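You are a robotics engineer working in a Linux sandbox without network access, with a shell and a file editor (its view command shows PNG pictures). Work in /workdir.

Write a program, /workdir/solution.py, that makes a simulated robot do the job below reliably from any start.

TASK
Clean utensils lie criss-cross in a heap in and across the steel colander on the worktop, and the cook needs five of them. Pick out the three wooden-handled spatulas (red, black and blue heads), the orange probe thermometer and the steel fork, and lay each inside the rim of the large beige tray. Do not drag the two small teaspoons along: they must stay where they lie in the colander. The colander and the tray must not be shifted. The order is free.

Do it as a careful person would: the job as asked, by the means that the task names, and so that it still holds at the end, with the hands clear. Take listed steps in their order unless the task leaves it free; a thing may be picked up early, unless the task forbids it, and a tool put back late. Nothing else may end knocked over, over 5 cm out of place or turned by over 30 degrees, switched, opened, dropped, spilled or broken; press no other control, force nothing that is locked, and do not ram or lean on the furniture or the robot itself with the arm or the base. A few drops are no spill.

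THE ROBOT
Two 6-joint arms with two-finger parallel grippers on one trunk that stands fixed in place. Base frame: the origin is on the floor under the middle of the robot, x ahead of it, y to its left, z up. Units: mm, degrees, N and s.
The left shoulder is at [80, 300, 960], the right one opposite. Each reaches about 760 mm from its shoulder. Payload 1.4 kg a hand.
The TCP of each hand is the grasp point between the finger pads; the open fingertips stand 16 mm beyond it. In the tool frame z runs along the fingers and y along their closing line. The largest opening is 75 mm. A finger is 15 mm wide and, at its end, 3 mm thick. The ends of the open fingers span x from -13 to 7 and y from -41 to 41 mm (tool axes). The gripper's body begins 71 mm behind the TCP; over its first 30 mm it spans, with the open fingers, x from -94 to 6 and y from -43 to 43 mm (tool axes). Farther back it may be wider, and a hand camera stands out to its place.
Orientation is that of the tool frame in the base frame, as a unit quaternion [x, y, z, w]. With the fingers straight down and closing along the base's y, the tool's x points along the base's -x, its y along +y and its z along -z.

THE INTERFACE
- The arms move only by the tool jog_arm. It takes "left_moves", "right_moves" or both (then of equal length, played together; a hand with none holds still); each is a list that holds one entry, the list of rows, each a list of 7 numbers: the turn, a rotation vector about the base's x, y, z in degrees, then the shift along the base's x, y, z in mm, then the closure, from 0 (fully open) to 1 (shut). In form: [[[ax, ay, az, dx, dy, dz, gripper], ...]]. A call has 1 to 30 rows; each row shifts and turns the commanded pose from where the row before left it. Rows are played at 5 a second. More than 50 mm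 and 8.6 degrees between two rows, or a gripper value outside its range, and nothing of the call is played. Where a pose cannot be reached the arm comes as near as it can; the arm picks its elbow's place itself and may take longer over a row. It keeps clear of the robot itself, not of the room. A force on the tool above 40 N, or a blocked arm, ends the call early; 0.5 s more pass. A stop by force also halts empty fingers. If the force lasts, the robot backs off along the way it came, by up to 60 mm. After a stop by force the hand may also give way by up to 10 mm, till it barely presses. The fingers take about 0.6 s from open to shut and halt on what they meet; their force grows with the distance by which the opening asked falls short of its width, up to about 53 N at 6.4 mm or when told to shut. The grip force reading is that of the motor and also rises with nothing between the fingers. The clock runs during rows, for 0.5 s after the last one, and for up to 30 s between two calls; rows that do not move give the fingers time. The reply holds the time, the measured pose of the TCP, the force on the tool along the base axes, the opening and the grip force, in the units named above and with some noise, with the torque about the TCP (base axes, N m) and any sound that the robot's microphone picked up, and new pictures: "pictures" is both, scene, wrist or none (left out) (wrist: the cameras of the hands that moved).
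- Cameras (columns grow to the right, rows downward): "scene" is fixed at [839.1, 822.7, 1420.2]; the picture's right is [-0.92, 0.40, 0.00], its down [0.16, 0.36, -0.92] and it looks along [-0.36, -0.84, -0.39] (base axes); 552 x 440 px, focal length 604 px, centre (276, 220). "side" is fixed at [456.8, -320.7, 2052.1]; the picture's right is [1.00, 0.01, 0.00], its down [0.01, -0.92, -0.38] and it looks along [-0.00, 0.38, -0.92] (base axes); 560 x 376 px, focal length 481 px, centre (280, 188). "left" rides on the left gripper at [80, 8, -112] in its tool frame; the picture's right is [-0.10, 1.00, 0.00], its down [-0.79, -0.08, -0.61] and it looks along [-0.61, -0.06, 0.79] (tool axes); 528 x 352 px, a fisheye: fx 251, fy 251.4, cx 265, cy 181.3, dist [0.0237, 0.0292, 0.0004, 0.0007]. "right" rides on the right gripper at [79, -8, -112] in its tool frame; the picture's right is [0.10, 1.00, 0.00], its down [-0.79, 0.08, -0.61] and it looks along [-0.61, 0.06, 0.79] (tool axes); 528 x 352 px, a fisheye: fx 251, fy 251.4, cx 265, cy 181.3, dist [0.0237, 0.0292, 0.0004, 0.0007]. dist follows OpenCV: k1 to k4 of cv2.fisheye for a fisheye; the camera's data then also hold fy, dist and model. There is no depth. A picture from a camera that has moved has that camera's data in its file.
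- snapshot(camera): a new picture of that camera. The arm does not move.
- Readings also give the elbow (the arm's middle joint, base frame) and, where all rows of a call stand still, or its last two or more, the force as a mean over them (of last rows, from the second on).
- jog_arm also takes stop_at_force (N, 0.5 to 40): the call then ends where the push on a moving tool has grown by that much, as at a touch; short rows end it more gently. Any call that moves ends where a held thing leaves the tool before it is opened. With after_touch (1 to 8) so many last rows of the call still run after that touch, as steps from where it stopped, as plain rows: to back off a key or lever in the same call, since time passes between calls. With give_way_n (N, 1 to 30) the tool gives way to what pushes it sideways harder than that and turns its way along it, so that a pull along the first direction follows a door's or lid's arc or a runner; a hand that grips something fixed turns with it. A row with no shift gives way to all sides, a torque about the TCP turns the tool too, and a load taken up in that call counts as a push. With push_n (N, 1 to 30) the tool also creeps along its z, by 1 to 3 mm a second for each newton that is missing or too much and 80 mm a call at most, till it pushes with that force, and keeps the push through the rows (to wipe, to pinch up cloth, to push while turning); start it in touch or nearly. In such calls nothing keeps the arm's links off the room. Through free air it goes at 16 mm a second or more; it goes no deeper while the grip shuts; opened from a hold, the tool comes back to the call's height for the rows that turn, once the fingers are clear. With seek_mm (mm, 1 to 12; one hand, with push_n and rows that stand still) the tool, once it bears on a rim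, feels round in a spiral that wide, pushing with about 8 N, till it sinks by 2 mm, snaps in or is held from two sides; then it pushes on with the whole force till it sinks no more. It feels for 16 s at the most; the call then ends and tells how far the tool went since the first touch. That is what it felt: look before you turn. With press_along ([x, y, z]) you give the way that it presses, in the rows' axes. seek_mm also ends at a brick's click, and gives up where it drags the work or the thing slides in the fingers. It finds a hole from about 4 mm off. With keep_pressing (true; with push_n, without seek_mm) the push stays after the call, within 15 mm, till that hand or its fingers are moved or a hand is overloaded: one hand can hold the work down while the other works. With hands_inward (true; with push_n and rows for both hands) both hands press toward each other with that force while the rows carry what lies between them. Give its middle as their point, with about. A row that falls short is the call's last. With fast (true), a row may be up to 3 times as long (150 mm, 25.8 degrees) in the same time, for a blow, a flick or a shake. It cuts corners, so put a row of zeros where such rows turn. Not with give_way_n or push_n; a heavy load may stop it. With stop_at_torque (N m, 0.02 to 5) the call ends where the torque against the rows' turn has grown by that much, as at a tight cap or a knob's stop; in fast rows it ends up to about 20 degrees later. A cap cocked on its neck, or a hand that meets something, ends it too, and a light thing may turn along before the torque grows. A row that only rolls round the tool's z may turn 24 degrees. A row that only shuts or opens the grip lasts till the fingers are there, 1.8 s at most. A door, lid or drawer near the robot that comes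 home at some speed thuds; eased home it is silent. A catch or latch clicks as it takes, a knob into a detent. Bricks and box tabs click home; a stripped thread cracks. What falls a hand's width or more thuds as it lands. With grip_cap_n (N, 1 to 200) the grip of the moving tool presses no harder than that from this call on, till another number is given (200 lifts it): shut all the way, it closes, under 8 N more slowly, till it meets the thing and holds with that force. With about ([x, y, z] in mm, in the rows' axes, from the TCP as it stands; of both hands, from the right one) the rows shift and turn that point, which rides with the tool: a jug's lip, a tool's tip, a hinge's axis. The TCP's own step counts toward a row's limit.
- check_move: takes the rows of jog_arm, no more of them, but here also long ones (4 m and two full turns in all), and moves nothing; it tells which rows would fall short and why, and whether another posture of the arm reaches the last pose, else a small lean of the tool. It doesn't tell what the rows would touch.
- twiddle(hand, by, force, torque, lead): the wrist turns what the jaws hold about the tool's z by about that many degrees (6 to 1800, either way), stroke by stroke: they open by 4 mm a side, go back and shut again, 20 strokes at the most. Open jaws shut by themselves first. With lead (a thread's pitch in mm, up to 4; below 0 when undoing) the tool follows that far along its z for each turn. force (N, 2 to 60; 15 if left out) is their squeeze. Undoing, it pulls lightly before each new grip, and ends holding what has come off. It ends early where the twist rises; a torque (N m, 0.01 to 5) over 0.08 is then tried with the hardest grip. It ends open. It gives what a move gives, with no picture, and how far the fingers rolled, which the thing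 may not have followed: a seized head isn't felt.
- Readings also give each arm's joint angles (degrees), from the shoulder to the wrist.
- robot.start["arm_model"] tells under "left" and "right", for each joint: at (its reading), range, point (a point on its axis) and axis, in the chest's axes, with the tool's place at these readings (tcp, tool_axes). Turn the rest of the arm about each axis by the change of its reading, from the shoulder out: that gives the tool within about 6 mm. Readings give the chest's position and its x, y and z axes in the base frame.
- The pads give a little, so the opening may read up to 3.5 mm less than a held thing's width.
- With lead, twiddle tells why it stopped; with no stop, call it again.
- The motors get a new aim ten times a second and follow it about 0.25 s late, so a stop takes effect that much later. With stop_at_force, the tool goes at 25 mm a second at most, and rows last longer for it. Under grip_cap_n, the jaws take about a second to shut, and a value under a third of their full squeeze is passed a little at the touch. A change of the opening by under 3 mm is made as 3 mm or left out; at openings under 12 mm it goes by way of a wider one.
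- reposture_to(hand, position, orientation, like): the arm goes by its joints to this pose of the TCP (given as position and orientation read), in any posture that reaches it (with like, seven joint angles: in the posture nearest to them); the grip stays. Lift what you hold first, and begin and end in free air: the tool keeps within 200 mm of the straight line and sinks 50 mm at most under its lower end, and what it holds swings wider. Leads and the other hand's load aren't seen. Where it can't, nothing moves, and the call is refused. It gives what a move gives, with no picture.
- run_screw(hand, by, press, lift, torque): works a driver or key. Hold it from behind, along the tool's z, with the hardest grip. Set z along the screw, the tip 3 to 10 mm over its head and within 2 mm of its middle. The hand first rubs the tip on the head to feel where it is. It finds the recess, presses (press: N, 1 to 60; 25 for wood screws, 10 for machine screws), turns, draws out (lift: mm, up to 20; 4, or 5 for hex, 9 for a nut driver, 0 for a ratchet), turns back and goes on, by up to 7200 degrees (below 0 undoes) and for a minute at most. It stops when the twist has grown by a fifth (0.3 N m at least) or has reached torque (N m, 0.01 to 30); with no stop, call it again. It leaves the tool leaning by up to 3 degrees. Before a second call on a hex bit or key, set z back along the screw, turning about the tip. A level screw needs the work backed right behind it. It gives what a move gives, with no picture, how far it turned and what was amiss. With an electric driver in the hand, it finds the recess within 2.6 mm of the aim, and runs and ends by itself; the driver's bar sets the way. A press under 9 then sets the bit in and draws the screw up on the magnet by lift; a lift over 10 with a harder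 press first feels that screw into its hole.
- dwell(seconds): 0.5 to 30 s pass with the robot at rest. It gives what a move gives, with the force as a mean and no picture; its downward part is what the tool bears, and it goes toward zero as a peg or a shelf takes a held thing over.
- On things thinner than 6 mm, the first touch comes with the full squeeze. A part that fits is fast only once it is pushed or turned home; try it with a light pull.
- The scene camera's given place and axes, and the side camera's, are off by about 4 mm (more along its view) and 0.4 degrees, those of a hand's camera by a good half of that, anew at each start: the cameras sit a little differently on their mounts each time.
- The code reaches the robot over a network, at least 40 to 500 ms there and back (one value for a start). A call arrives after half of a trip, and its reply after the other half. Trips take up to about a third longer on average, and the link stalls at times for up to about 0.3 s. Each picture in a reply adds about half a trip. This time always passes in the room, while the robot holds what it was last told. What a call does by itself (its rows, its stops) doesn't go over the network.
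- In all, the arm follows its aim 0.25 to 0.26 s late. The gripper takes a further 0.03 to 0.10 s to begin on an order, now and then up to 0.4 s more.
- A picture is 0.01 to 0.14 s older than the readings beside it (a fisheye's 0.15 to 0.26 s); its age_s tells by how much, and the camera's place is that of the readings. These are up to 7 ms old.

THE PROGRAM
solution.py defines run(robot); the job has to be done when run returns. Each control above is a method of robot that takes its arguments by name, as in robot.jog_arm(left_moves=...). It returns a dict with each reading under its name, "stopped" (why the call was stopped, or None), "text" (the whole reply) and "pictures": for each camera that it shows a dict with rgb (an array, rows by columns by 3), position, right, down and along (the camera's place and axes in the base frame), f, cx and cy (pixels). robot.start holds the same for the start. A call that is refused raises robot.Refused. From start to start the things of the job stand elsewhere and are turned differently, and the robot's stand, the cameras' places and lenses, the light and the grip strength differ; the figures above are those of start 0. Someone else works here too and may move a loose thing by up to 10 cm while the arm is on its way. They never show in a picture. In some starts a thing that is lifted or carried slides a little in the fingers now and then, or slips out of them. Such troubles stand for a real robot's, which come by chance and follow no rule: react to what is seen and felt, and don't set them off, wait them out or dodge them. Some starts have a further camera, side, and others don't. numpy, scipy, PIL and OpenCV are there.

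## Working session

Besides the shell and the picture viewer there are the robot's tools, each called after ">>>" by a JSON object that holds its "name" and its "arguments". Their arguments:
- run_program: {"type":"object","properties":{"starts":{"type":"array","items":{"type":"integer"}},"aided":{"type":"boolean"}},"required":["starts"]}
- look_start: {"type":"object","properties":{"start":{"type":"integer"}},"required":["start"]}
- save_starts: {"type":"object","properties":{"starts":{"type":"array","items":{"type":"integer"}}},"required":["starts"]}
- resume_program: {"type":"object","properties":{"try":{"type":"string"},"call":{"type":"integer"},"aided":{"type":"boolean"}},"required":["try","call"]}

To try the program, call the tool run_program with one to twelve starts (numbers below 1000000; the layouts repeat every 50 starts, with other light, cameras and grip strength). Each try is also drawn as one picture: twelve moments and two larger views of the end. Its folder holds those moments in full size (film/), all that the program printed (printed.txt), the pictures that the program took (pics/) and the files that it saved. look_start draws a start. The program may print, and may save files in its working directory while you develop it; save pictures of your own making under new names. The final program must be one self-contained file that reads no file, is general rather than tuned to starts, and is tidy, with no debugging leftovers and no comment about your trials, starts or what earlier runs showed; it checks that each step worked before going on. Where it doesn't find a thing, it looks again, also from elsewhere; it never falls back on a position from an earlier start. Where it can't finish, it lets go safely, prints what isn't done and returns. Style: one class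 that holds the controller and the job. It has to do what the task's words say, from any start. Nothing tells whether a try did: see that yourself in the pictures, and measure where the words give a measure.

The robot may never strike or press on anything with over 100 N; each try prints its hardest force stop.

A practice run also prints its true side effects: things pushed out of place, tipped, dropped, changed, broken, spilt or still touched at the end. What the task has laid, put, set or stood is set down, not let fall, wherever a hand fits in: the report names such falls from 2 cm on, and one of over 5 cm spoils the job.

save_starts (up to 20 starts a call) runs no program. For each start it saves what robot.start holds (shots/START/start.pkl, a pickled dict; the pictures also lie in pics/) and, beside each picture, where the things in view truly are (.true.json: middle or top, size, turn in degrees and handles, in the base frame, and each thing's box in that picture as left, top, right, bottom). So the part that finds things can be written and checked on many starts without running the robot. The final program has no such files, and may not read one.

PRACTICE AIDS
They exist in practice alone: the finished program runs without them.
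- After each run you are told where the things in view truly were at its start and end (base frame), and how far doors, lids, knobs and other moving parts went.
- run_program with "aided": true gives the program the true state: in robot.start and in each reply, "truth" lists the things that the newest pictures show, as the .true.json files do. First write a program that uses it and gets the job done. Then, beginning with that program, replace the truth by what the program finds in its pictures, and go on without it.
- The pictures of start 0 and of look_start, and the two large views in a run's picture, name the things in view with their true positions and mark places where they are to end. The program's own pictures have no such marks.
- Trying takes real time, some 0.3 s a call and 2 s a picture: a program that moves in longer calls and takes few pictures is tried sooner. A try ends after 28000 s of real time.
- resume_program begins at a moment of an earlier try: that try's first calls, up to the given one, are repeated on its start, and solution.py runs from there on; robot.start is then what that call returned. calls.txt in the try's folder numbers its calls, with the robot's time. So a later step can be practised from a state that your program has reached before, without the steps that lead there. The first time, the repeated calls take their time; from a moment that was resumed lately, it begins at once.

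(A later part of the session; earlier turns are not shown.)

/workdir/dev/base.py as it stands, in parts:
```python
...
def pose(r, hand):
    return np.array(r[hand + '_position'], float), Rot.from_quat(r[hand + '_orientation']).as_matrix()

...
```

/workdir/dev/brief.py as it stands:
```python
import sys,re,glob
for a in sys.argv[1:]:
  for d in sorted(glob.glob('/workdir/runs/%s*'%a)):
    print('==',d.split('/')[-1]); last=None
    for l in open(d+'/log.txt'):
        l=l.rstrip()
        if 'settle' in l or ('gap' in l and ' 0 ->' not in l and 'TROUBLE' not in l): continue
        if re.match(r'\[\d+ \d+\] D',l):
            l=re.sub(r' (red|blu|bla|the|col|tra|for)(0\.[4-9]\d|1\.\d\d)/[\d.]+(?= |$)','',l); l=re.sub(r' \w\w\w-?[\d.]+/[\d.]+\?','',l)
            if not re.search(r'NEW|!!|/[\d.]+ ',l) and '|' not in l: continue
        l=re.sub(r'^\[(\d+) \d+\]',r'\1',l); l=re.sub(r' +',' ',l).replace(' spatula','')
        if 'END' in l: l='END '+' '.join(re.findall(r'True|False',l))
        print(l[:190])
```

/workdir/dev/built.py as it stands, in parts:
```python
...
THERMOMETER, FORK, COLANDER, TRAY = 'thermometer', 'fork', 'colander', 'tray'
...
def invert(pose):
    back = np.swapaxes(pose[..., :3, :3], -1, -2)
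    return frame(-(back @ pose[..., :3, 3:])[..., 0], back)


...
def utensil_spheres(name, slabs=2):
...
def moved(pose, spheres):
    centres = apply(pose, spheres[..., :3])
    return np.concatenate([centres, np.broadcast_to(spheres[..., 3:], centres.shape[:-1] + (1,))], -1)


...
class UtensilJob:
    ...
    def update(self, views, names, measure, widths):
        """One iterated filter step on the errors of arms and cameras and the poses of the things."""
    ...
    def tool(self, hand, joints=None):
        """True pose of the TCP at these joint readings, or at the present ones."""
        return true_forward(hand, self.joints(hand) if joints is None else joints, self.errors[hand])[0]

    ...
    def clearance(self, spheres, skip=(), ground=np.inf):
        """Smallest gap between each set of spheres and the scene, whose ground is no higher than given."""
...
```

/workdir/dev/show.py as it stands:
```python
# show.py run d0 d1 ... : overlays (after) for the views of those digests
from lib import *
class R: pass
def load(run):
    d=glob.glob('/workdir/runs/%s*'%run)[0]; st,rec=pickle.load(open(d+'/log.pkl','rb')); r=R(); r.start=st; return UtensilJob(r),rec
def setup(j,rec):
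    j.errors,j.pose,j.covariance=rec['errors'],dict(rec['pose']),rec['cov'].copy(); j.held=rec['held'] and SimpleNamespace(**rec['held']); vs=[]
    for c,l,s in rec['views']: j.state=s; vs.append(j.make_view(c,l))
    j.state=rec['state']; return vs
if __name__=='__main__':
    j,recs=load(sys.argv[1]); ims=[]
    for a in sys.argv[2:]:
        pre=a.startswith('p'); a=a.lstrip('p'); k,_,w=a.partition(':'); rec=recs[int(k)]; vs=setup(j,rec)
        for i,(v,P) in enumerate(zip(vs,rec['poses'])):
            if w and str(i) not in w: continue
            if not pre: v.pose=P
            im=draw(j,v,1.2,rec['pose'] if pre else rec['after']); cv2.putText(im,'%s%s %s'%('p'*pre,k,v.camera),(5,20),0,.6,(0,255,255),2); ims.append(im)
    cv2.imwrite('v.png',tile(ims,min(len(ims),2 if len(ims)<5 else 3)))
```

>>> {"name": "run_program", "arguments": {"starts": [311,320,322,324,327,332,345,347]}}

```text
start 311: the program ran to its end; ended at 858 s after 398 calls; force stops 0; side effects: none; picture: runs/019_start311/film.png
truly, at the start (base frame, mm): silicone spatula middle [667.0, 210.0, 1085.0], turned 40.0 degrees; serving tray middle [505.0, -138.0, 924.0], turned 0.0 degrees; turner middle [671.0, 207.0, 1072.0], turned 130.0 degrees; dough scraper middle [667.0, 205.0, 1063.0], turned 80.0 degrees; probe thermometer middle [670.0, 211.0, 1048.0], turned 40.0 degrees; fork middle [648.0, 223.0, 996.0], turned 142.0 degrees; dishwasher program dial middle [373.0, -375.0, 777.0], turned to 0.0 degrees (shut 0.0, open 240.0); dishwasher power button middle [382.0, -316.0, 771.0], slid to -0.0 (shut 0.0, open 2.0); washing machine program dial middle [431.0, 202.0, 776.0], turned to -0.0 degrees (shut 0.0, open 315.0); washing machine soap drawer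 middle [522.0, 380.0, 770.0], slid to 0.0 (shut 0.0, open 200.0); washing machine power button middle [439.0, 49.0, 760.0], slid to -0.0 (shut 0.0, open 2.0); dishwasher start button middle [382.0, -654.0, 771.0], slid to -0.0 (shut 0.0, open 2.0); thermometer button middle [598.0, 151.0, 1059.0], slid to -0.0 (shut 0.0, open 4.0); washing machine start button middle [439.0, -56.0, 760.0], slid to -0.0 (shut 0.0, open 2.0); colander middle [668.0, 210.0, 988.0], turned 0.0 degrees; coffee capsule middle [674.0, -354.0, 929.0], turned 0.0 degrees
truly, at the end (base frame, mm): silicone spatula middle [510.0, -215.0, 919.0], turned 1.0 degrees; serving tray middle [506.0, -139.0, 924.0], turned 0.0 degrees; turner middle [508.0, -60.0, 919.0], turned 180.0 degrees; dough scraper middle [506.0, -139.0, 919.0], turned 0.0 degrees; probe thermometer middle [462.0, -109.0, 931.0], turned -2.0 degrees; fork middle [467.0, -181.0, 916.0], turned 0.0 degrees
truly, parts that move: dishwasher program dial turns from 0 (shut) to 240 (open) degrees: 0 at the start, 0 to 0 on the way, 0 at the end; dishwasher power button slides from 0 (shut) to 2 (open) mm: -0 at the start, -0 to -0 on the way, -0 at the end; washing machine program dial turns from 0 (shut) to 315 (open) degrees: -0 at the start, -0 to -0 on the way, -0 at the end; washing machine soap drawer slides from 0 (shut) to 200 (open) mm: 0 at the start, 0 to 0 on the way, 0 at the end; washing machine power button slides from 0 (shut) to 2 (open) mm: -0 at the start, -0 to -0 on the way, -0 at the end; dishwasher start button slides from 0 (shut) to 2 (open) mm: -0 at the start, -0 to -0 on the way, -0 at the end; thermometer button slides from 0 (shut) to 4 (open) mm: -0 at the start, -0 to -0 on the way, -0 at the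 end; washing machine start button slides from 0 (shut) to 2 (open) mm: -0 at the start, -0 to -0 on the way, -0 at the end
Setback: the fingers missed the thermometer
Setback: the fingers missed the thermometer
All five utensils lie on the tray.

start 320: the program ran to its end; ended at 724 s after 328 calls; force stops 0; side effects: none; picture: runs/019_start320/film.png
truly, at the start (base frame, mm): silicone spatula middle [634.0, 109.0, 1085.0], turned 40.0 degrees; serving tray middle [605.0, -238.0, 924.0], turned 0.0 degrees; turner middle [639.0, 107.0, 1072.0], turned 130.0 degrees; dough scraper middle [635.0, 105.0, 1063.0], turned 80.0 degrees; probe thermometer middle [638.0, 111.0, 1048.0], turned 40.0 degrees; fork middle [616.0, 123.0, 996.0], turned 142.0 degrees; dishwasher power button middle [482.0, -416.0, 771.0], slid to -0.0 (shut 0.0, open 2.0); washing machine soap drawer middle [622.0, 280.0, 770.0], slid to 0.0 (shut 0.0, open 200.0); washing machine program dial middle [531.0, 102.0, 776.0], turned to -0.0 degrees (shut 0.0, open 315.0); dishwasher program dial middle [473.0, -475.0, 777.0], turned to 0.0 degrees (shut 0.0, open 240.0); washing machine start button middle [539.0, -156.0, 760.0], slid to -0.0 (shut 0.0, open 2.0); granite board middle [676.0, 178.0, 918.0], turned 0.0 degrees; colander middle [636.0, 110.0, 988.0], turned 0.0 degrees; teaspoon middle [638.0, 111.0, 953.0], turned 20.0 degrees; thermometer button middle [566.0, 51.0, 1059.0], slid to -0.0 (shut 0.0, open 4.0); washing machine power button middle [539.0, -51.0, 760.0], slid to -0.0 (shut 0.0, open 2.0)
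truly, at the end (base frame, mm): silicone spatula middle [604.0, -319.0, 919.0], turned 0.0 degrees; serving tray middle [605.0, -238.0, 924.0], turned 0.0 degrees; turner middle [602.0, -239.0, 919.0], turned 0.0 degrees; dough scraper middle [606.0, -159.0, 919.0], turned 0.0 degrees; probe thermometer middle [579.0, -207.0, 923.0], turned -2.0 degrees; fork middle [560.0, -284.0, 916.0], turned 0.0 degrees; thermometer button middle [485.0, -204.0, 935.0], slid to -0.0 (shut 0.0, open 4.0)
truly, parts that move: dishwasher power button slides from 0 (shut) to 2 (open) mm: -0 at the start, -0 to -0 on the way, -0 at the end; washing machine soap drawer slides from 0 (shut) to 200 (open) mm: 0 at the start, 0 to 0 on the way, 0 at the end; washing machine program dial turns from 0 (shut) to 315 (open) degrees: -0 at the start, -0 to -0 on the way, -0 at the end; dishwasher program dial turns from 0 (shut) to 240 (open) degrees: 0 at the start, 0 to 0 on the way, 0 at the end; washing machine start button slides from 0 (shut) to 2 (open) mm: -0 at the start, -0 to -0 on the way, -0 at the end; thermometer button slides from 0 (shut) to 4 (open) mm: -0 at the start, -0 to -0 on the way, -0 at the end; washing machine power button slides from 0 (shut) to 2 (open) mm: -0 at the start, -0 to -0 on the way, -0 at the end
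All five utensils lie on the tray.

start 322: the program ran to its end; ended at 524 s after 265 calls; force stops 0; side effects: none; picture: runs/019_start322/film.png
truly, at the start (base frame, mm): silicone spatula middle [410.0, 209.0, 1085.0], turned 40.0 degrees; serving tray middle [455.0, -138.0, 924.0], turned 0.0 degrees; turner middle [415.0, 207.0, 1072.0], turned 130.0 degrees; dough scraper middle [411.0, 205.0, 1063.0], turned 80.0 degrees; probe thermometer middle [414.0, 211.0, 1048.0], turned 40.0 degrees; fork middle [392.0, 223.0, 996.0], turned 142.0 degrees; dishwasher program dial middle [323.0, -375.0, 777.0], turned to 0.0 degrees (shut 0.0, open 240.0); granite board middle [452.0, 278.0, 918.0], turned 0.0 degrees; colander middle [412.0, 210.0, 988.0], turned 0.0 degrees; teaspoon middle [414.0, 211.0, 953.0], turned 20.0 degrees; dishwasher power button middle [332.0, -316.0, 771.0], slid to -0.0 (shut 0.0, open 2.0); thermometer button middle [342.0, 151.0, 1059.0], slid to -0.0 (shut 0.0, open 4.0); dishwasher start button middle [332.0, -654.0, 771.0], slid to -0.0 (shut 0.0, open 2.0); washing machine soap drawer middle [472.0, 380.0, 770.0], slid to 0.0 (shut 0.0, open 200.0); teaspoon middle [502.0, 210.0, 930.0], turned 110.0 degrees; coffee capsule middle [624.0, -446.0, 929.0], turned 0.0 degrees
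truly, at the end (base frame, mm): silicone spatula middle [458.0, -217.0, 919.0], turned 1.0 degrees; serving tray middle [455.0, -138.0, 924.0], turned 0.0 degrees; turner middle [456.0, -65.0, 919.0], turned 180.0 degrees; dough scraper middle [457.0, -137.0, 919.0], turned 1.0 degrees; probe thermometer middle [428.0, -180.0, 923.0], turned 0.0 degrees; fork middle [493.0, -94.0, 916.0], turned -180.0 degrees; colander middle [412.0, 210.0, 988.0], turned 0.0 degrees; teaspoon middle [414.0, 211.0, 953.0], turned 20.0 degrees; granite board middle [452.0, 278.0, 918.0], turned 0.0 degrees; thermometer button middle [334.0, -179.0, 935.0], slid to -0.0 (shut 0.0, open 4.0); teaspoon middle [502.0, 210.0, 930.0], turned 110.0 degrees
truly, parts that move: dishwasher program dial turns from 0 (shut) to 240 (open) degrees: 0 at the start, 0 to 0 on the way, 0 at the end; dishwasher power button slides from 0 (shut) to 2 (open) mm: -0 at the start, -0 to -0 on the way, -0 at the end; thermometer button slides from 0 (shut) to 4 (open) mm: -0 at the start, -0 to -0 on the way, -0 at the end; dishwasher start button slides from 0 (shut) to 2 (open) mm: -0 at the start, -0 to -0 on the way, -0 at the end; washing machine soap drawer slides from 0 (shut) to 200 (open) mm: 0 at the start, 0 to 0 on the way, 0 at the end; washing machine power button slides from 0 (shut) to 2 (open) mm: -0 at the start, -0 to -0 on the way, -0 at the end; washing machine program dial turns from 0 (shut) to 315 (open) degrees: -0 at the start, -0 to -0 on the way, -0 at the end; washing machine start button slides from 0 (shut) to 2 (open) mm: -0 at the start, -0 to -0 on the way, -0 at the end
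All five utensils lie on the tray.

start 324: the program ran to its end; ended at 672 s after 359 calls; force stops 0; side effects: none; picture: runs/019_start324/film.png
truly, at the start (base frame, mm): silicone spatula middle [617.0, 160.0, 1085.0], turned 40.0 degrees; serving tray middle [655.0, -188.0, 924.0], turned 0.0 degrees; turner middle [622.0, 157.0, 1072.0], turned 130.0 degrees; dough scraper middle [618.0, 155.0, 1063.0], turned 80.0 degrees; probe thermometer middle [621.0, 161.0, 1048.0], turned 40.0 degrees; fork middle [599.0, 173.0, 996.0], turned 142.0 degrees; dishwasher power button middle [532.0, -366.0, 771.0], slid to -0.0 (shut 0.0, open 2.0); dishwasher program dial middle [523.0, -425.0, 777.0], turned to 0.0 degrees (shut 0.0, open 240.0); washing machine program dial middle [581.0, 152.0, 776.0], turned to -0.0 degrees (shut 0.0, open 315.0); colander middle [619.0, 160.0, 988.0], turned 0.0 degrees; thermometer button middle [549.0, 101.0, 1059.0], slid to -0.0 (shut 0.0, open 4.0); teaspoon middle [621.0, 161.0, 953.0], turned 20.0 degrees; granite board middle [659.0, 228.0, 918.0], turned 0.0 degrees; washing machine start button middle [589.0, -106.0, 760.0], slid to -0.0 (shut 0.0, open 2.0); washing machine soap drawer middle [672.0, 330.0, 770.0], slid to 0.0 (shut 0.0, open 200.0); teaspoon middle [709.0, 160.0, 930.0], turned 110.0 degrees
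truly, at the end (base frame, mm): silicone spatula middle [655.0, -270.0, 919.0], turned 0.0 degrees; serving tray middle [655.0, -188.0, 924.0], turned 0.0 degrees; turner middle [655.0, -188.0, 919.0], turned -1.0 degrees; dough scraper middle [655.0, -112.0, 919.0], turned 0.0 degrees; probe thermometer middle [627.0, -231.0, 923.0], turned -1.0 degrees; fork middle [614.0, -154.0, 916.0], turned 0.0 degrees
truly, parts that move: dishwasher power button slides from 0 (shut) to 2 (open) mm: -0 at the start, -0 to -0 on the way, -0 at the end; dishwasher program dial turns from 0 (shut) to 240 (open) degrees: 0 at the start, 0 to 0 on the way, 0 at the end; washing machine program dial turns from 0 (shut) to 315 (open) degrees: -0 at the start, -0 to -0 on the way, -0 at the end; thermometer button slides from 0 (shut) to 4 (open) mm: -0 at the start, -0 to -0 on the way, -0 at the end; washing machine start button slides from 0 (shut) to 2 (open) mm: -0 at the start, -0 to -0 on the way, -0 at the end; washing machine soap drawer slides from 0 (shut) to 200 (open) mm: 0 at the start, 0 to 0 on the way, 0 at the end
Setback: the thermometer is not where it was
All five utensils lie on the tray.

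start 327: the program ran to its end; ended at 655 s after 369 calls; force stops 0; side effects: none; picture: runs/019_start327/film.png
truly, at the start (base frame, mm): silicone spatula middle [599.0, 160.0, 1085.0], turned 39.0 degrees; serving tray middle [655.0, -188.0, 924.0], turned 0.0 degrees; turner middle [604.0, 157.0, 1072.0], turned 130.0 degrees; dough scraper middle [600.0, 155.0, 1063.0], turned 80.0 degrees; probe thermometer middle [603.0, 161.0, 1048.0], turned 40.0 degrees; fork middle [581.0, 173.0, 996.0], turned 142.0 degrees; dishwasher power button middle [532.0, -366.0, 771.0], slid to -0.0 (shut 0.0, open 2.0); dishwasher program dial middle [523.0, -425.0, 777.0], turned to 0.0 degrees (shut 0.0, open 240.0); washing machine program dial middle [581.0, 152.0, 776.0], turned to -0.0 degrees (shut 0.0, open 315.0); colander middle [601.0, 160.0, 988.0], turned 0.0 degrees; granite board middle [641.0, 228.0, 918.0], turned 0.0 degrees; teaspoon middle [603.0, 161.0, 953.0], turned 20.0 degrees; thermometer button middle [531.0, 101.0, 1059.0], slid to -0.0 (shut 0.0, open 4.0); washing machine start button middle [589.0, -106.0, 760.0], slid to -0.0 (shut 0.0, open 2.0); washing machine soap drawer middle [672.0, 330.0, 770.0], slid to 0.0 (shut 0.0, open 200.0); teaspoon middle [691.0, 160.0, 930.0], turned 110.0 degrees
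truly, at the end (base frame, mm): silicone spatula middle [655.0, -270.0, 919.0], turned 0.0 degrees; serving tray middle [655.0, -188.0, 924.0], turned 0.0 degrees; turner middle [654.0, -187.0, 919.0], turned 1.0 degrees; dough scraper middle [654.0, -109.0, 919.0], turned 1.0 degrees; probe thermometer middle [653.0, -224.0, 923.0], turned 1.0 degrees; fork middle [614.0, -149.0, 916.0], turned 0.0 degrees
truly, parts that move: dishwasher power button slides from 0 (shut) to 2 (open) mm: -0 at the start, -0 to -0 on the way, -0 at the end; dishwasher program dial turns from 0 (shut) to 240 (open) degrees: 0 at the start, 0 to 0 on the way, 0 at the end; washing machine program dial turns from 0 (shut) to 315 (open) degrees: -0 at the start, -0 to -0 on the way, -0 at the end; thermometer button slides from 0 (shut) to 4 (open) mm: -0 at the start, -0 to -0 on the way, -0 at the end; washing machine start button slides from 0 (shut) to 2 (open) mm: -0 at the start, -0 to -0 on the way, -0 at the end; washing machine soap drawer slides from 0 (shut) to 200 (open) mm: 0 at the start, 0 to 0 on the way, 0 at the end; washing machine power button slides from 0 (shut) to 2 (open) mm: -0 at the start, -0 to -0 on the way, -0 at the end
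Setback: the left arm was stopped: stopped in row 6 (left hand): the held thing left the tool; the commanded pose is now the measured one
All five utensils lie on the tray.

start 332: the program ran to its end; ended at 736 s after 395 calls; force stops 0; side effects: none; picture: runs/019_start332/film.png
truly, at the start (base frame, mm): silicone spatula middle [639.0, 210.0, 1085.0], turned 40.0 degrees; serving tray middle [505.0, -138.0, 924.0], turned 0.0 degrees; turner middle [644.0, 207.0, 1072.0], turned 130.0 degrees; dough scraper middle [640.0, 205.0, 1063.0], turned 80.0 degrees; probe thermometer middle [643.0, 211.0, 1048.0], turned 40.0 degrees; fork middle [621.0, 223.0, 996.0], turned 142.0 degrees; dishwasher program dial middle [373.0, -375.0, 777.0], turned to 0.0 degrees (shut 0.0, open 240.0); dishwasher power button middle [382.0, -316.0, 771.0], slid to -0.0 (shut 0.0, open 2.0); washing machine program dial middle [431.0, 202.0, 776.0], turned to -0.0 degrees (shut 0.0, open 315.0); washing machine soap drawer middle [522.0, 380.0, 770.0], slid to 0.0 (shut 0.0, open 200.0); washing machine power button middle [439.0, 49.0, 760.0], slid to -0.0 (shut 0.0, open 2.0); dishwasher start button middle [382.0, -654.0, 771.0], slid to -0.0 (shut 0.0, open 2.0); thermometer button middle [571.0, 151.0, 1059.0], slid to -0.0 (shut 0.0, open 4.0); colander middle [641.0, 210.0, 988.0], turned 0.0 degrees; teaspoon middle [643.0, 211.0, 953.0], turned 20.0 degrees; washing machine start button middle [439.0, -56.0, 760.0], slid to -0.0 (shut 0.0, open 2.0)
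truly, at the end (base frame, mm): silicone spatula middle [505.0, -141.0, 919.0], turned 3.0 degrees; serving tray middle [506.0, -139.0, 924.0], turned 0.0 degrees; turner middle [505.0, -69.0, 919.0], turned -180.0 degrees; dough scraper middle [507.0, -220.0, 919.0], turned 0.0 degrees; probe thermometer middle [506.0, -178.0, 923.0], turned 1.0 degrees; fork middle [549.0, -41.0, 916.0], turned 0.0 degrees; thermometer button middle [412.0, -180.0, 935.0], slid to -0.0 (shut 0.0, open 4.0)
truly, parts that move: dishwasher program dial turns from 0 (shut) to 240 (open) degrees: 0 at the start, 0 to 0 on the way, 0 at the end; dishwasher power button slides from 0 (shut) to 2 (open) mm: -0 at the start, -0 to -0 on the way, -0 at the end; washing machine program dial turns from 0 (shut) to 315 (open) degrees: -0 at the start, -0 to -0 on the way, -0 at the end; washing machine soap drawer slides from 0 (shut) to 200 (open) mm: 0 at the start, 0 to 0 on the way, 0 at the end; washing machine power button slides from 0 (shut) to 2 (open) mm: -0 at the start, -0 to -0 on the way, -0 at the end; dishwasher start button slides from 0 (shut) to 2 (open) mm: -0 at the start, -0 to -0 on the way, -0 at the end; thermometer button slides from 0 (shut) to 4 (open) mm: -0 at the start, -0 to -0 on the way, -0 at the end; washing machine start button slides from 0 (shut) to 2 (open) mm: -0 at the start, -0 to -0 on the way, -0 at the end
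All five utensils lie on the tray.

start 345: the program ran to its end; ended at 562 s after 290 calls; force stops 0; side effects: none; picture: runs/019_start345/film.png
truly, at the start (base frame, mm): silicone spatula middle [444.0, 209.0, 1085.0], turned 40.0 degrees; serving tray middle [505.0, -138.0, 924.0], turned 0.0 degrees; turner middle [449.0, 207.0, 1072.0], turned 130.0 degrees; dough scraper middle [445.0, 205.0, 1063.0], turned 80.0 degrees; probe thermometer middle [448.0, 211.0, 1048.0], turned 40.0 degrees; fork middle [426.0, 223.0, 996.0], turned 142.0 degrees; dishwasher program dial middle [373.0, -375.0, 777.0], turned to 0.0 degrees (shut 0.0, open 240.0); dishwasher power button middle [382.0, -316.0, 771.0], slid to -0.0 (shut 0.0, open 2.0); dishwasher start button middle [382.0, -654.0, 771.0], slid to -0.0 (shut 0.0, open 2.0); granite board middle [486.0, 278.0, 918.0], turned 0.0 degrees; colander middle [446.0, 210.0, 988.0], turned 0.0 degrees; thermometer button middle [376.0, 151.0, 1059.0], slid to -0.0 (shut 0.0, open 4.0); teaspoon middle [448.0, 211.0, 953.0], turned 20.0 degrees; coffee capsule middle [674.0, -400.0, 929.0], turned 0.0 degrees; coffee capsule middle [674.0, -354.0, 929.0], turned 0.0 degrees; coffee capsule middle [674.0, -446.0, 929.0], turned 0.0 degrees
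truly, at the end (base frame, mm): silicone spatula middle [506.0, -220.0, 919.0], turned 0.0 degrees; serving tray middle [505.0, -139.0, 924.0], turned 0.0 degrees; turner middle [505.0, -60.0, 919.0], turned 179.0 degrees; dough scraper middle [505.0, -143.0, 919.0], turned 0.0 degrees; probe thermometer middle [476.0, -180.0, 923.0], turned 2.0 degrees; fork middle [459.0, -112.0, 916.0], turned 179.0 degrees; colander middle [446.0, 210.0, 988.0], turned 0.0 degrees; teaspoon middle [448.0, 211.0, 953.0], turned 20.0 degrees; thermometer button middle [382.0, -184.0, 935.0], slid to -0.0 (shut 0.0, open 4.0); granite board middle [486.0, 278.0, 918.0], turned 0.0 degrees
truly, parts that move: dishwasher program dial turns from 0 (shut) to 240 (open) degrees: 0 at the start, 0 to 0 on the way, 0 at the end; dishwasher power button slides from 0 (shut) to 2 (open) mm: -0 at the start, -0 to -0 on the way, -0 at the end; dishwasher start button slides from 0 (shut) to 2 (open) mm: -0 at the start, -0 to -0 on the way, -0 at the end; thermometer button slides from 0 (shut) to 4 (open) mm: -0 at the start, -0 to -0 on the way, -0 at the end; washing machine program dial turns from 0 (shut) to 315 (open) degrees: -0 at the start, -0 to -0 on the way, -0 at the end; washing machine start button slides from 0 (shut) to 2 (open) mm: -0 at the start, -0 to -0 on the way, -0 at the end; washing machine power button slides from 0 (shut) to 2 (open) mm: -0 at the start, -0 to -0 on the way, -0 at the end
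All five utensils lie on the tray.

start 347: the program ran to its end; ended at 724 s after 350 calls; force stops 0; side effects: none; picture: runs/019_start347/film.png
truly, at the start (base frame, mm): silicone spatula middle [526.0, 110.0, 1075.0], turned 38.0 degrees; serving tray middle [605.0, -238.0, 924.0], turned 0.0 degrees; turner middle [531.0, 106.0, 1064.0], turned 130.0 degrees; dough scraper middle [527.0, 105.0, 1054.0], turned 80.0 degrees; probe thermometer middle [567.0, 114.0, 1010.0], turned 28.0 degrees; fork middle [511.0, 128.0, 994.0], turned 143.0 degrees; dishwasher power button middle [482.0, -416.0, 771.0], slid to -0.0 (shut 0.0, open 2.0); dishwasher program dial middle [473.0, -475.0, 777.0], turned to 0.0 degrees (shut 0.0, open 240.0); granite board middle [568.0, 178.0, 916.0], turned 0.0 degrees; washing machine start button middle [539.0, -156.0, 760.0], slid to -0.0 (shut 0.0, open 2.0); colander middle [527.0, 110.0, 986.0], turned 0.0 degrees; teaspoon middle [530.0, 111.0, 951.0], turned 20.0 degrees; thermometer button middle [492.0, 68.0, 974.0], slid to -0.0 (shut 0.0, open 4.0); washing machine program dial middle [531.0, 102.0, 776.0], turned to -0.0 degrees (shut 0.0, open 315.0); washing machine soap drawer middle [622.0, 280.0, 770.0], slid to 0.0 (shut 0.0, open 200.0); teaspoon middle [618.0, 110.0, 929.0], turned 110.0 degrees
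truly, at the end (base frame, mm): silicone spatula middle [604.0, -316.0, 919.0], turned 1.0 degrees; serving tray middle [605.0, -238.0, 924.0], turned 0.0 degrees; turner middle [604.0, -239.0, 919.0], turned 0.0 degrees; dough scraper middle [606.0, -163.0, 919.0], turned 0.0 degrees; probe thermometer middle [578.0, -278.0, 923.0], turned 1.0 degrees; fork middle [564.0, -200.0, 916.0], turned 0.0 degrees; thermometer button middle [484.0, -279.0, 935.0], slid to -0.0 (shut 0.0, open 4.0)
truly, parts that move: dishwasher power button slides from 0 (shut) to 2 (open) mm: -0 at the start, -0 to -0 on the way, -0 at the end; dishwasher program dial turns from 0 (shut) to 240 (open) degrees: 0 at the start, 0 to 0 on the way, 0 at the end; washing machine start button slides from 0 (shut) to 2 (open) mm: -0 at the start, -0 to -0 on the way, -0 at the end; thermometer button slides from 0 (shut) to 4 (open) mm: -0 at the start, -0 to -0 on the way, -0 at the end; washing machine program dial turns from 0 (shut) to 315 (open) degrees: -0 at the start, -0 to -0 on the way, -0 at the end; washing machine soap drawer slides from 0 (shut) to 200 (open) mm: 0 at the start, 0 to 0 on the way, 0 at the end; washing machine power button slides from 0 (shut) to 2 (open) mm: -0 at the start, -0 to -0 on the way, -0 at the end
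All five utensils lie on the tray.
```

```bash
cd /workdir/dev; python brief.py 019_start311 | sed -n '/TAKE thermometer/,$p' | cut -c1-200 | head -40; echo; grep -B8 -A6 TROUBLE ../runs/019_start324/log.txt | cut -c1-220; echo; grep -B10 -A12 TROUBLE ../runs/019_start327/log.txt | cut -c1-220
```

```text
209 TAKE thermometer right w 3.6 cost 13.0 u91 lean-38 roll6 skew-0 off[0.1 1. ] 8.0
227 gap right 0 -> 0.0 38.8
227 TROUBLE thermometer the fingers missed the thermometer
238 D27 lls the>NEW0.52()
239 TAKE thermometer right w 3.6 cost 11.1 u91 lean-40 roll16 skew-0 off[0.2 0.7] 6.0
257 gap right 0 -> 0.0 38.7
257 TROUBLE thermometer the fingers missed the thermometer
268 D30 lls the>NEW0.52()
268 TAKE thermometer left w 3.6 cost 9.4 u48 lean38 roll-25 skew0 off[-0.6 -1.2] 6.0
286 gap left 0 -> 2.9 49.5
290 D33 ls pre | u47 lean36 roll-18 skew-0 off[-0.3 -1.8]
294 D34 ls red0.33/0.8 pre | u49 lean33 roll-18 skew0 off[ 0.5 -1. ]
295 LAY cost 6.3 piv 0 [-28. -10.4 8.8 1.9 4. 4.7 8.5] [-42. 28. 0.] 0
309 D35 rs the0.40/0.8>NEW0.71(28)
326 D36 llls blu0.38/1.6>NEW0.49(10) the0.36/0.7>NEW0.60(6) for>NEW0.82()
326 TAKE fork left w 24 cost 12.5 u42 lean-68 roll-5 skew5 off[-0.1 -0.9] 7.0
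343 gap left 0 -> 23.0 49.7
347 D39 ls blu0.23/1.2!! pre for0.34/0.5 | u43 lean-70 roll-2 skew0 off[ 0.1 -1.4]
352 D40 ls blu0.37/0.6 pre | u45 lean-70 roll-1 skew1 off[ 0.4 -1. ]
352 TAKE fork right w 10 cost 7.9 u-33 lean40 roll0 skew0 off[ 0. -0.8] [ 420. -161. 1013. 57. 22. 72.]
358 D41 rs | u45 lean-70 roll-1 skew1 off[ 0.4 -1. ]
363 D42 rs | u45 lean-70 roll-1 skew1 off[ 0.4 -1. ]
367 gap right 0 -> 9.0 50.1
373 D43 rs pre | u-33 lean40 roll-2 skew0 off[-0.2 -0.2]
377 D44 rs the0.33/0.9 pre for0.28/0.7 | u-33 lean40 roll-5 skew0 off[ 0.1 -0.7]
377 LAY cost 0.3 piv 0 [ 0. 5.1 11.7 0.1 0.1 53.1 8.5] [-42. -44. 0.] 0
397 D46 rrs the0.38/1.9>NEW0.68(18)
END True True True True True

[193 917]   settle 2 [-0.1  0.8  0.1] [ 0.  -0.1  0. ] F [-0.7, -0.8, 0.2]
[194 920]   gap right 25.2 -> 24.8 0.1
[197 943]   gap right 75.0 -> 75.0 0.0
[201 949] D23 rs  col0.74/1.5 tra0.79/1.2 red0.80/0.8 blu0.83/1.1 bla0.80/1.0 the0.85/0.8  
[213 1008] D24 lls  col0.80/2.1 tra0.75/1.2 red0.44/0.9 blu0.48/0.9 bla0.56/0.8 the>NEW1.00()  
[214 1031] TAKE thermometer right w 33 cost 3.8 u-61 lean63 roll0 skew0 off[ 0.  -1.2] 2.0
[215 1034]   gap right 53 -> 53.0 0.0
[222 1060] D25 rs  col0.56/1.6 tra0.68/0.4 red0.54/0.2? blu0.31/0.1? bla0.34/0.2? the0.23/1.0!!  
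[222 1060] TROUBLE thermometer the thermometer is not where it was
[231 1097] D26 lls  col0.78/1.6 tra0.68/0.3? red0.17/0.0? blu0.43/0.3? bla0.37/0.1? the>NEW0.92()  
[233 1128] TAKE thermometer right w 33 cost 4.1 u-58 lean66 roll-0 skew0 off[-0.  -0.9] 2.0
[234 1130]   gap right 53 -> 53.0 0.0
[239 1148] D27 rs  col0.63/1.6 tra0.64/0.4 red0.55/0.2? blu0.31/0.1? bla0.35/0.2? the0.73/1.0  
[244 1159] D28 rs  col0.50/1.5 tra0.42/0.3? red0.47/0.1? blu0.29/0.1? bla0.37/0.2? the0.28/0.3?  
[248 1168]   settle 4 [-0.8 -0.4 -1. ] [-0.2  0.1  0.1] F [-4.5, -3.7, -1.4]

[248 1138] D30 rs  col0.69/1.3 tra0.77/1.5 red0.88/1.4 blu0.87/2.0 bla0.89/1.7 the1.02/1.5  
[261 1203] D31 llls  col0.73/2.7 tra0.76/1.1 red0.59/1.3 blu0.81/1.0 bla0.71/1.2 the0.91/0.6 for>NEW0.70()  
[261 1206] TAKE fork left w 24 cost 10.4 u40 lean-63 roll5 skew1 off[-0.2 -1.7] 3.0
[262 1218]   gap left 44 -> 44.1 0.0
[268 1240] D32 ls  col0.61/1.6 tra0.77/1.2 red0.81/0.8 blu0.82/1.1 bla0.66/1.0 the0.92/0.6 for0.17/0.9!!  
[273 1252] D33 ls  col0.60/1.5 tra0.69/1.1 red0.80/0.8 blu0.71/1.1 bla0.84/1.0 the0.95/0.6 for0.06/0.2?  
[276 1261]   settle 3 [0.7 0.6 1.1] [-0.  -0.1  0. ] F [5.3, -0.4, 1.6]
[277 1266]   gap left 0 -> 22.9 51.0
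[281 1281] D34 ls  col0.62/1.6 tra0.70/1.1 red0.71/0.8 blu0.82/1.1 bla0.84/1.0 the0.95/0.6 pre for0.31/0.6  | u39 lean-64 roll6 skew1 off[-0. -2.]
[282 1294]   JOG left stopped in row 6 (left hand): the held thing left the tool; the commanded pose is now the measured one [-3.9  0.1 -3.2] ["left joints allow a turn about the tool's z of: [110.0, -130.0]", 'stopped i
[282 1294] TROUBLE fork the left arm was stopped: stopped in row 6 (left hand): the held thing left the tool; the commanded pose is now the measured one
[283 1297]   gap left 20.0 -> 20.0 0.1
[285 1310]   gap left 75.0 -> 75.1 0.0
[295 1335] D35 llls  col0.72/2.8 tra0.78/2.6 red0.55/2.6 blu0.66/2.6 bla0.73/2.9 the0.95/1.3 for0.18/1.5>NEW0.94(123)  
[295 1340] TAKE fork left w 24 cost 11.2 u40 lean-67 roll6 skew0 off[-0.1 -1.2] 4.0
[296 1354]   gap left 44 -> 44.1 0.1
[301 1370] D36 ls  col0.65/1.6 tra0.70/1.1 red0.73/0.8 blu0.81/1.1 bla0.83/0.9 the0.89/0.6 for0.44/0.4?  
[306 1380] D37 ls  col0.63/1.5 tra0.68/1.1 red0.79/0.8 blu0.79/1.1 bla0.71/0.9 the0.90/0.6 for0.23/0.3?  
[310 1389]   settle 4 [ 0.5  0.3 -1.1] [-0.   0.2 -0.2] F [-1.4, 0.7, -1.4]
[311 1394]   gap left 0 -> 23.2 50.7
[315 1407] D38 ls  col0.62/1.7 tra0.67/1.1 red0.82/0.8 blu0.75/1.1 bla0.84/0.9 the0.93/0.6 pre for0.51/0.5  | u40 lean-67 roll6 skew1 off[ 0.1 -1.8]
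[320 1444] D39 ls  col0.66/1.0 tra0.77/1.1 red0.83/0.8 blu0.81/1.0 bla0.86/0.9 the0.94/0.6 pre for0.55/0.6  | u39 lean-68 roll3 skew0 off[ 0.7 -1.5]
[320 1444] TAKE fork right w 10 cost 9.3 u-33 lean30 roll0 skew0 off[ 0.  -0.9] [ 474. -201. 1000.   46.   25.   38.]
```

```bash
cd /workdir/dev; python brief.py 019_start311 | grep -n -B7 "TAKE thermometer right w 3.6 cost 13" | cut -c1-200; grep -E " D2[2-6] |settle" ../runs/019_start311/log.txt | sed -n '/D22/,/D26/p' | cut -c1-200;  python show.py 019_start311 22 23:0 24:0 25:0 26:0
```

```text
22-170 D20 rs the-0.00/1.0!! | u26 lean14 roll-48 skew-0 off[-2.4 -0.2]
23-174 gap right 0 -> 18.9 49.9
24-180 D21 rs pre the0.00/1.5!! | u-110 lean20 roll16 skew-0 off[ 0.3 -0.2]
25-184 D22 rs pre the-0.01/1.2!! | u-109 lean20 roll16 skew-0 off[-0.5 -0.9]
26-184 LAY cost 1.9 piv 0 [ 7. -8.7 10.8 0.3 1.6 32.4 8.5] [0. 0. 0.] 0
27-196 D23 rs the-0.00/1.1!!
28-207 D24 lls the>NEW0.52()
29:209 TAKE thermometer right w 3.6 cost 13.0 u91 lean-38 roll6 skew-0 off[0.1 1. ] 8.0
[184 997] D22 rs  col0.60/1.7 tra0.73/1.4 red0.55/1.0 pre blu0.58/1.3 bla0.72/1.6 the-0.01/1.2!!  | u-109 lean20 roll16 skew-0 off[-0.5 -0.9]
[186 1006]   settle 2 [ 0.7 -0.6  0.6] [-0.1  0.1 -0.1] F [-0.4, 0.4, 1.6]
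[188 1013]   settle 2 [1.2 0.2 0.6] [ 0.2 -0.3 -0.2] F [0.4, -1.4, 1.5]
[196 1048] D23 rs  col0.63/1.2 tra0.82/1.3 red0.78/1.4 blu0.68/1.7 bla0.80/2.0 the-0.00/1.1!!  
[207 1108] D24 lls  col0.75/2.4 tra0.77/1.1 red0.75/1.5 blu0.46/1.4 bla0.67/1.4 the>NEW0.52()  
[215 1171] D25 rs  col0.46/1.4 tra0.68/0.6 red0.59/0.3? blu0.51/0.6 bla0.66/1.0 the0.47/0.7  
[220 1188] D26 rs  col0.42/1.4 tra0.70/0.7 red0.55/0.2? blu0.54/0.4? bla0.65/0.8 the0.46/0.7  
```

View /workdir/dev/v.png

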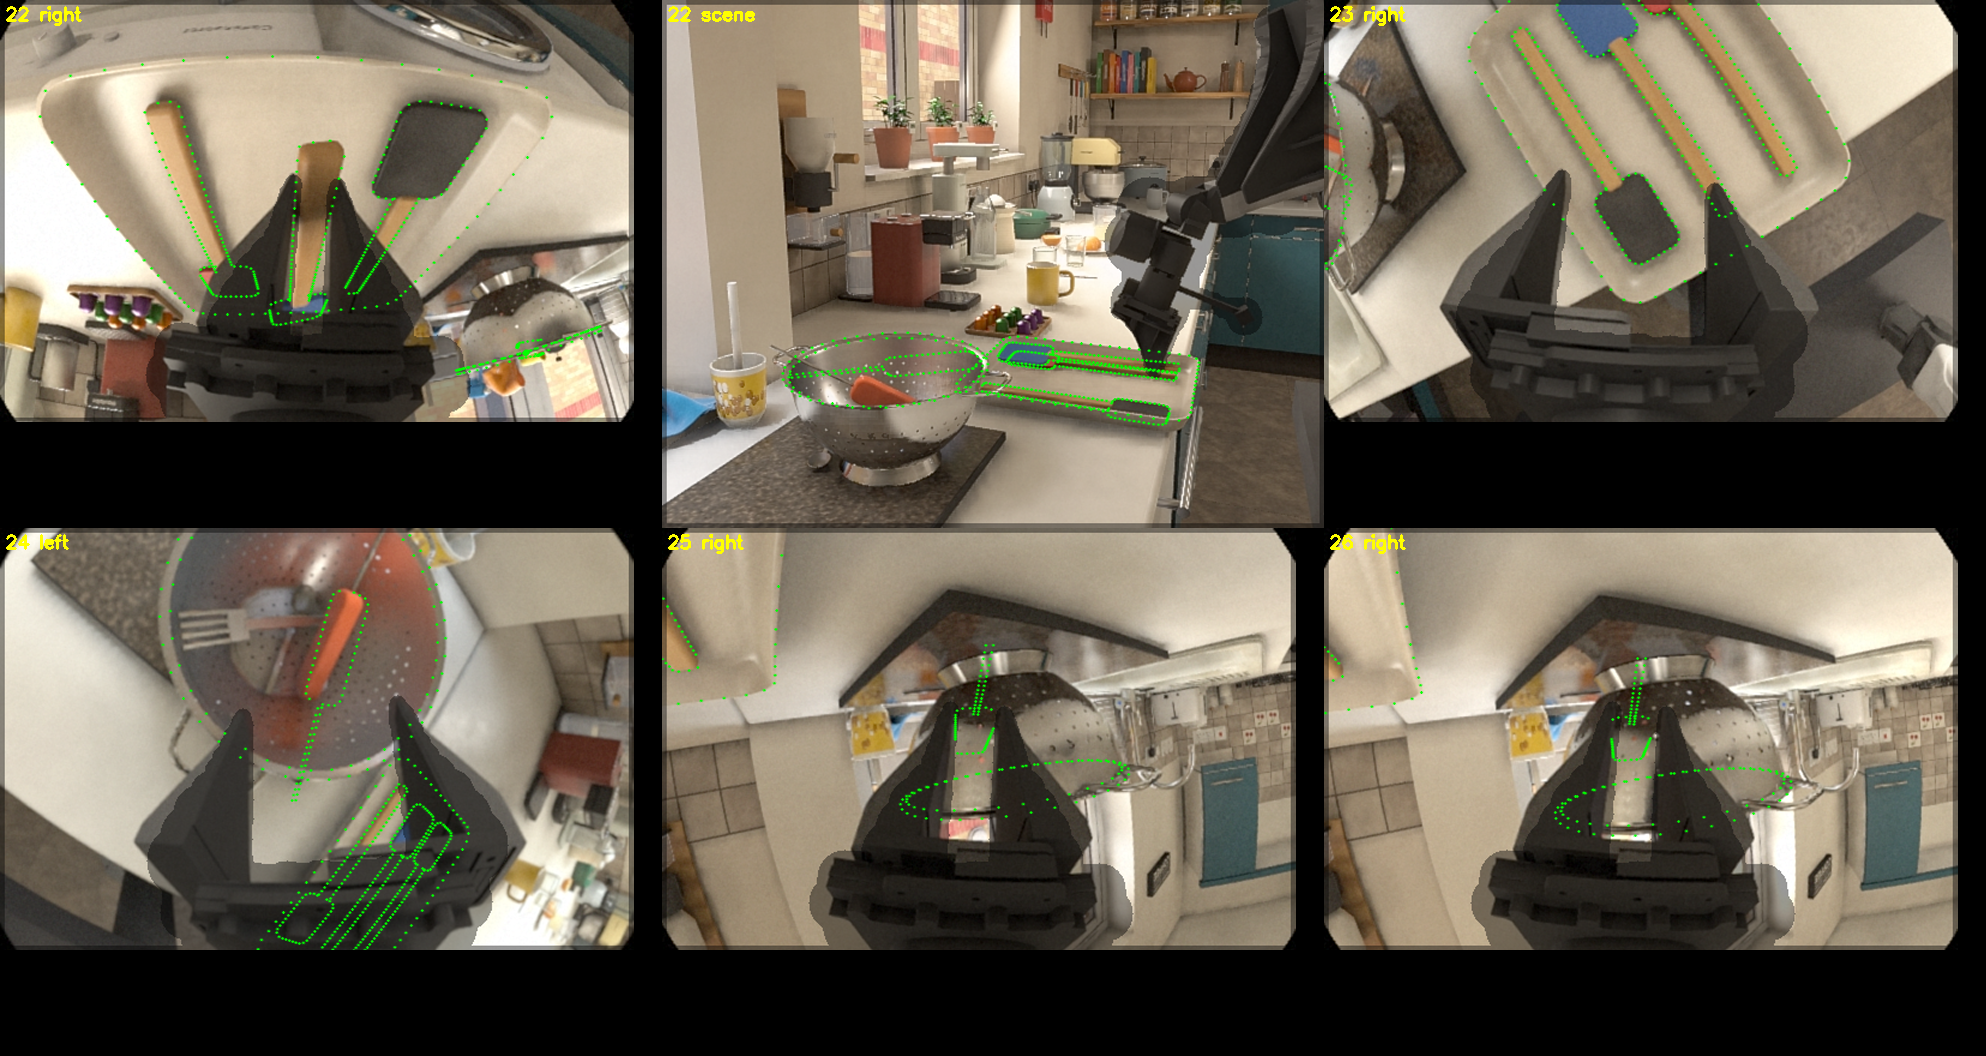

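```bash
cd /workdir/dev; grep -E " D1[2-9] |TAKE|settle|gap" ../runs/019_start311/log.txt | sed -n '/D12/,/D19/p' | cut -c1-200;  python show.py 019_start311 15:0 16:0 17:0 18:0 18:1 19:1
```

```text
[108 605] D12 ls  col0.43/1.3 tra0.73/1.3 red0.37/1.5 blu0.69/1.3 pre bla0.57/1.3 the0.79/0.8  | u98 lean-53 roll-3 skew-0 off[-0.  -1.5]
[110 615]   settle 2 [-0.4 -0.4 -0.2] [-0.2 -0.  -0.3] F [-0.1, -0.8, 0.2]
[112 623]   gap left 0 -> 59.8 10.7
[116 641]   settle 3 [ 0.2  0.6 -3.2] [0.3 0.4 0.1] F [1.1, -1.0, 0.9]
[117 645]   gap left 67.2 -> 66.9 0.1
[124 683] D13 rs  col0.61/0.8 tra0.81/1.2 red0.78/1.8 blu0.80/1.0 bla0.81/2.0 the0.80/0.8  
[127 713]   gap left 75.0 -> 74.9 0.1
[131 723] D14 ls  col0.73/1.4 tra0.71/0.7 red0.69/1.0 blu0.83/1.6 bla0.64/1.1 the0.92/1.6  
[131 726] TAKE blue spatula left w 18 cost 17.1 u28 lean15 roll-46 skew0 off[-3.1 -3.1] 7.0
[132 736]   gap left 38 -> 37.8 0.1
[138 767] D15 ls  col0.66/1.1 tra0.74/0.6 red0.69/1.0 blu0.81/1.3 bla0.66/1.0 the0.99/1.2  
[143 781] D16 ls  col0.62/1.1 tra0.74/0.6 red0.69/1.0 blu0.82/1.3 bla0.67/1.0 the1.06/1.1  
[149 800]   settle 6 [ 0.4  0.4 -1. ] [-0.  -0.1  0.1] F [-12.1, 1.3, -4.4]
[150 806]   gap left 0 -> 18.6 49.6
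[154 826] D17 ls  col0.60/1.0 tra0.70/0.5>NEW0.68(13) red0.50/1.0 pre blu0.79/0.8 bla0.45/1.0 the0.04/1.6!!  | u27 lean15 roll-46 skew-0 off[-2.9 -1.7]
[159 868] D18 ls  col0.64/1.0 tra0.78/1.0 red0.61/1.6 pre blu0.54/0.9 bla0.78/2.0 the-0.00/1.0!!  | u27 lean12 roll-47 skew0 off[-1.7  0.1]
[159 868] TAKE blue spatula right w 18 cost 12.8 u-110 lean20 roll20 skew0 off[ 0.3 -0.9] [ 411. -115. 1050.   27.   15.   31.]
[160 875]   gap right 38 -> 38.4 0.1
[165 900] D19 rs  col0.65/1.0 tra0.75/1.5 red0.73/2.0 blu0.64/1.2 bla0.64/1.4 the-0.00/1.0!!  | u27 lean14 roll-48 skew-0 off[-2.   0.2]
```

View /workdir/dev/v.png

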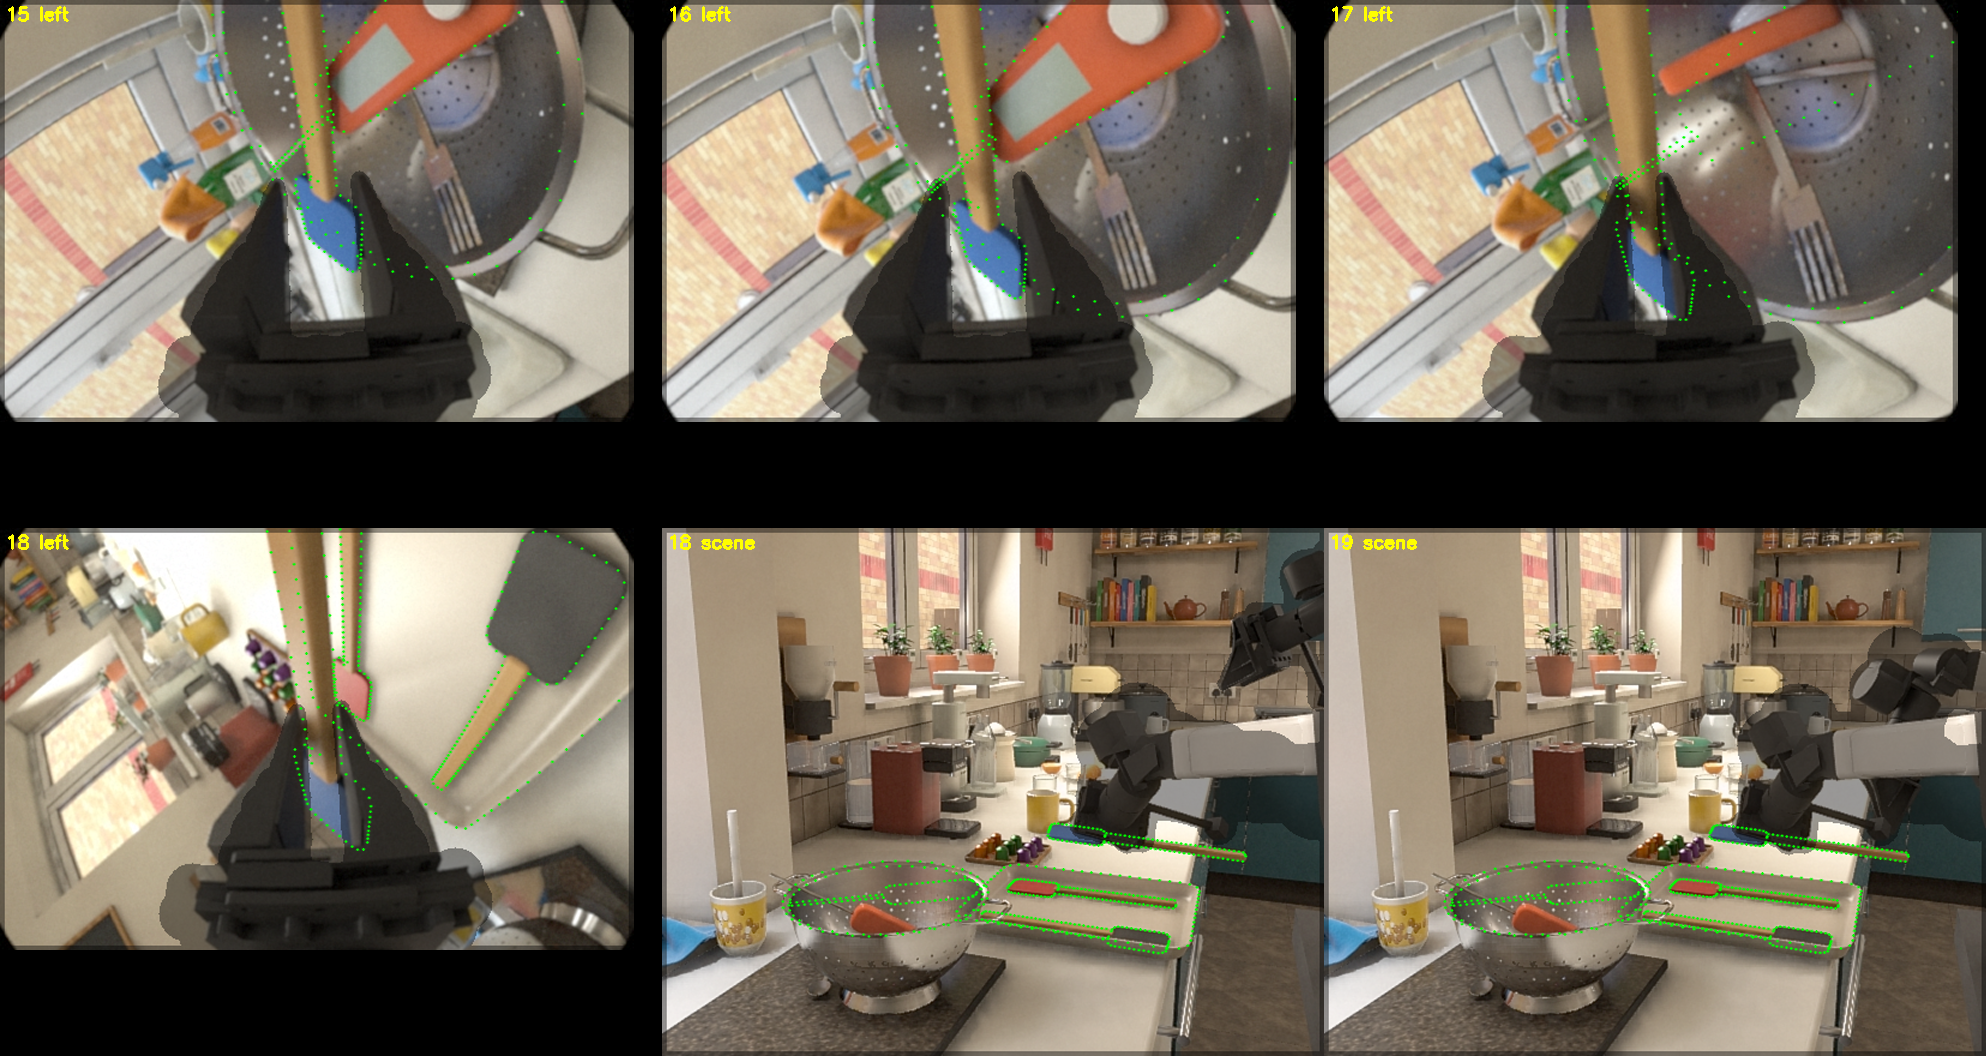

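```bash
cd /workdir/dev; python show.py 019_start327 31:0 34:0 34:1 35:0 38:0 38:1; python - <<'EOF'
from show import *
j,recs=load('019_start327'); rec=recs[34]; setup(j,rec); vars(j).update(rec['post'])
m=[x for x in pickle.load(open('/workdir/runs/019_start327/moves.pkl','rb')) if x[0]==282][0]
print(m[2],m[3],m[4])
for q in (m[2],m[4]):
    T=j.tool('left',q); P=T@invert(j.held.hold); print((invert(j.pose[COLANDER])@P)[:3,3], j.clearance(moved(P,utensil_spheres(FORK))[None],skip=[FORK]), np.degrees(np.arcsin(P[2,0])))
for k in (31,35): P=invert(recs[k]['after'][COLANDER])@recs[k]['after'][FORK]; print(P[:3,3],P[:3,0])
EOF
```

```text
[  7.1  45.9  28.2  77.7  71.4 -12.8] [ 41.14  48.97  59.65 -15.97  65.26 -35.88] [ 8.6 36.8 28.1 60.3 65.4 -9.5]
[-19.45  11.   -31.66] [11.61] 30.224235153526323
[ 15.38 -26.86 107.6 ] [93.69] 5.220657987506336
[-18.78  10.41 -54.55] [-0.74  0.46  0.49]
[-23.32   8.31 -54.27] [-0.68  0.55  0.49]
```

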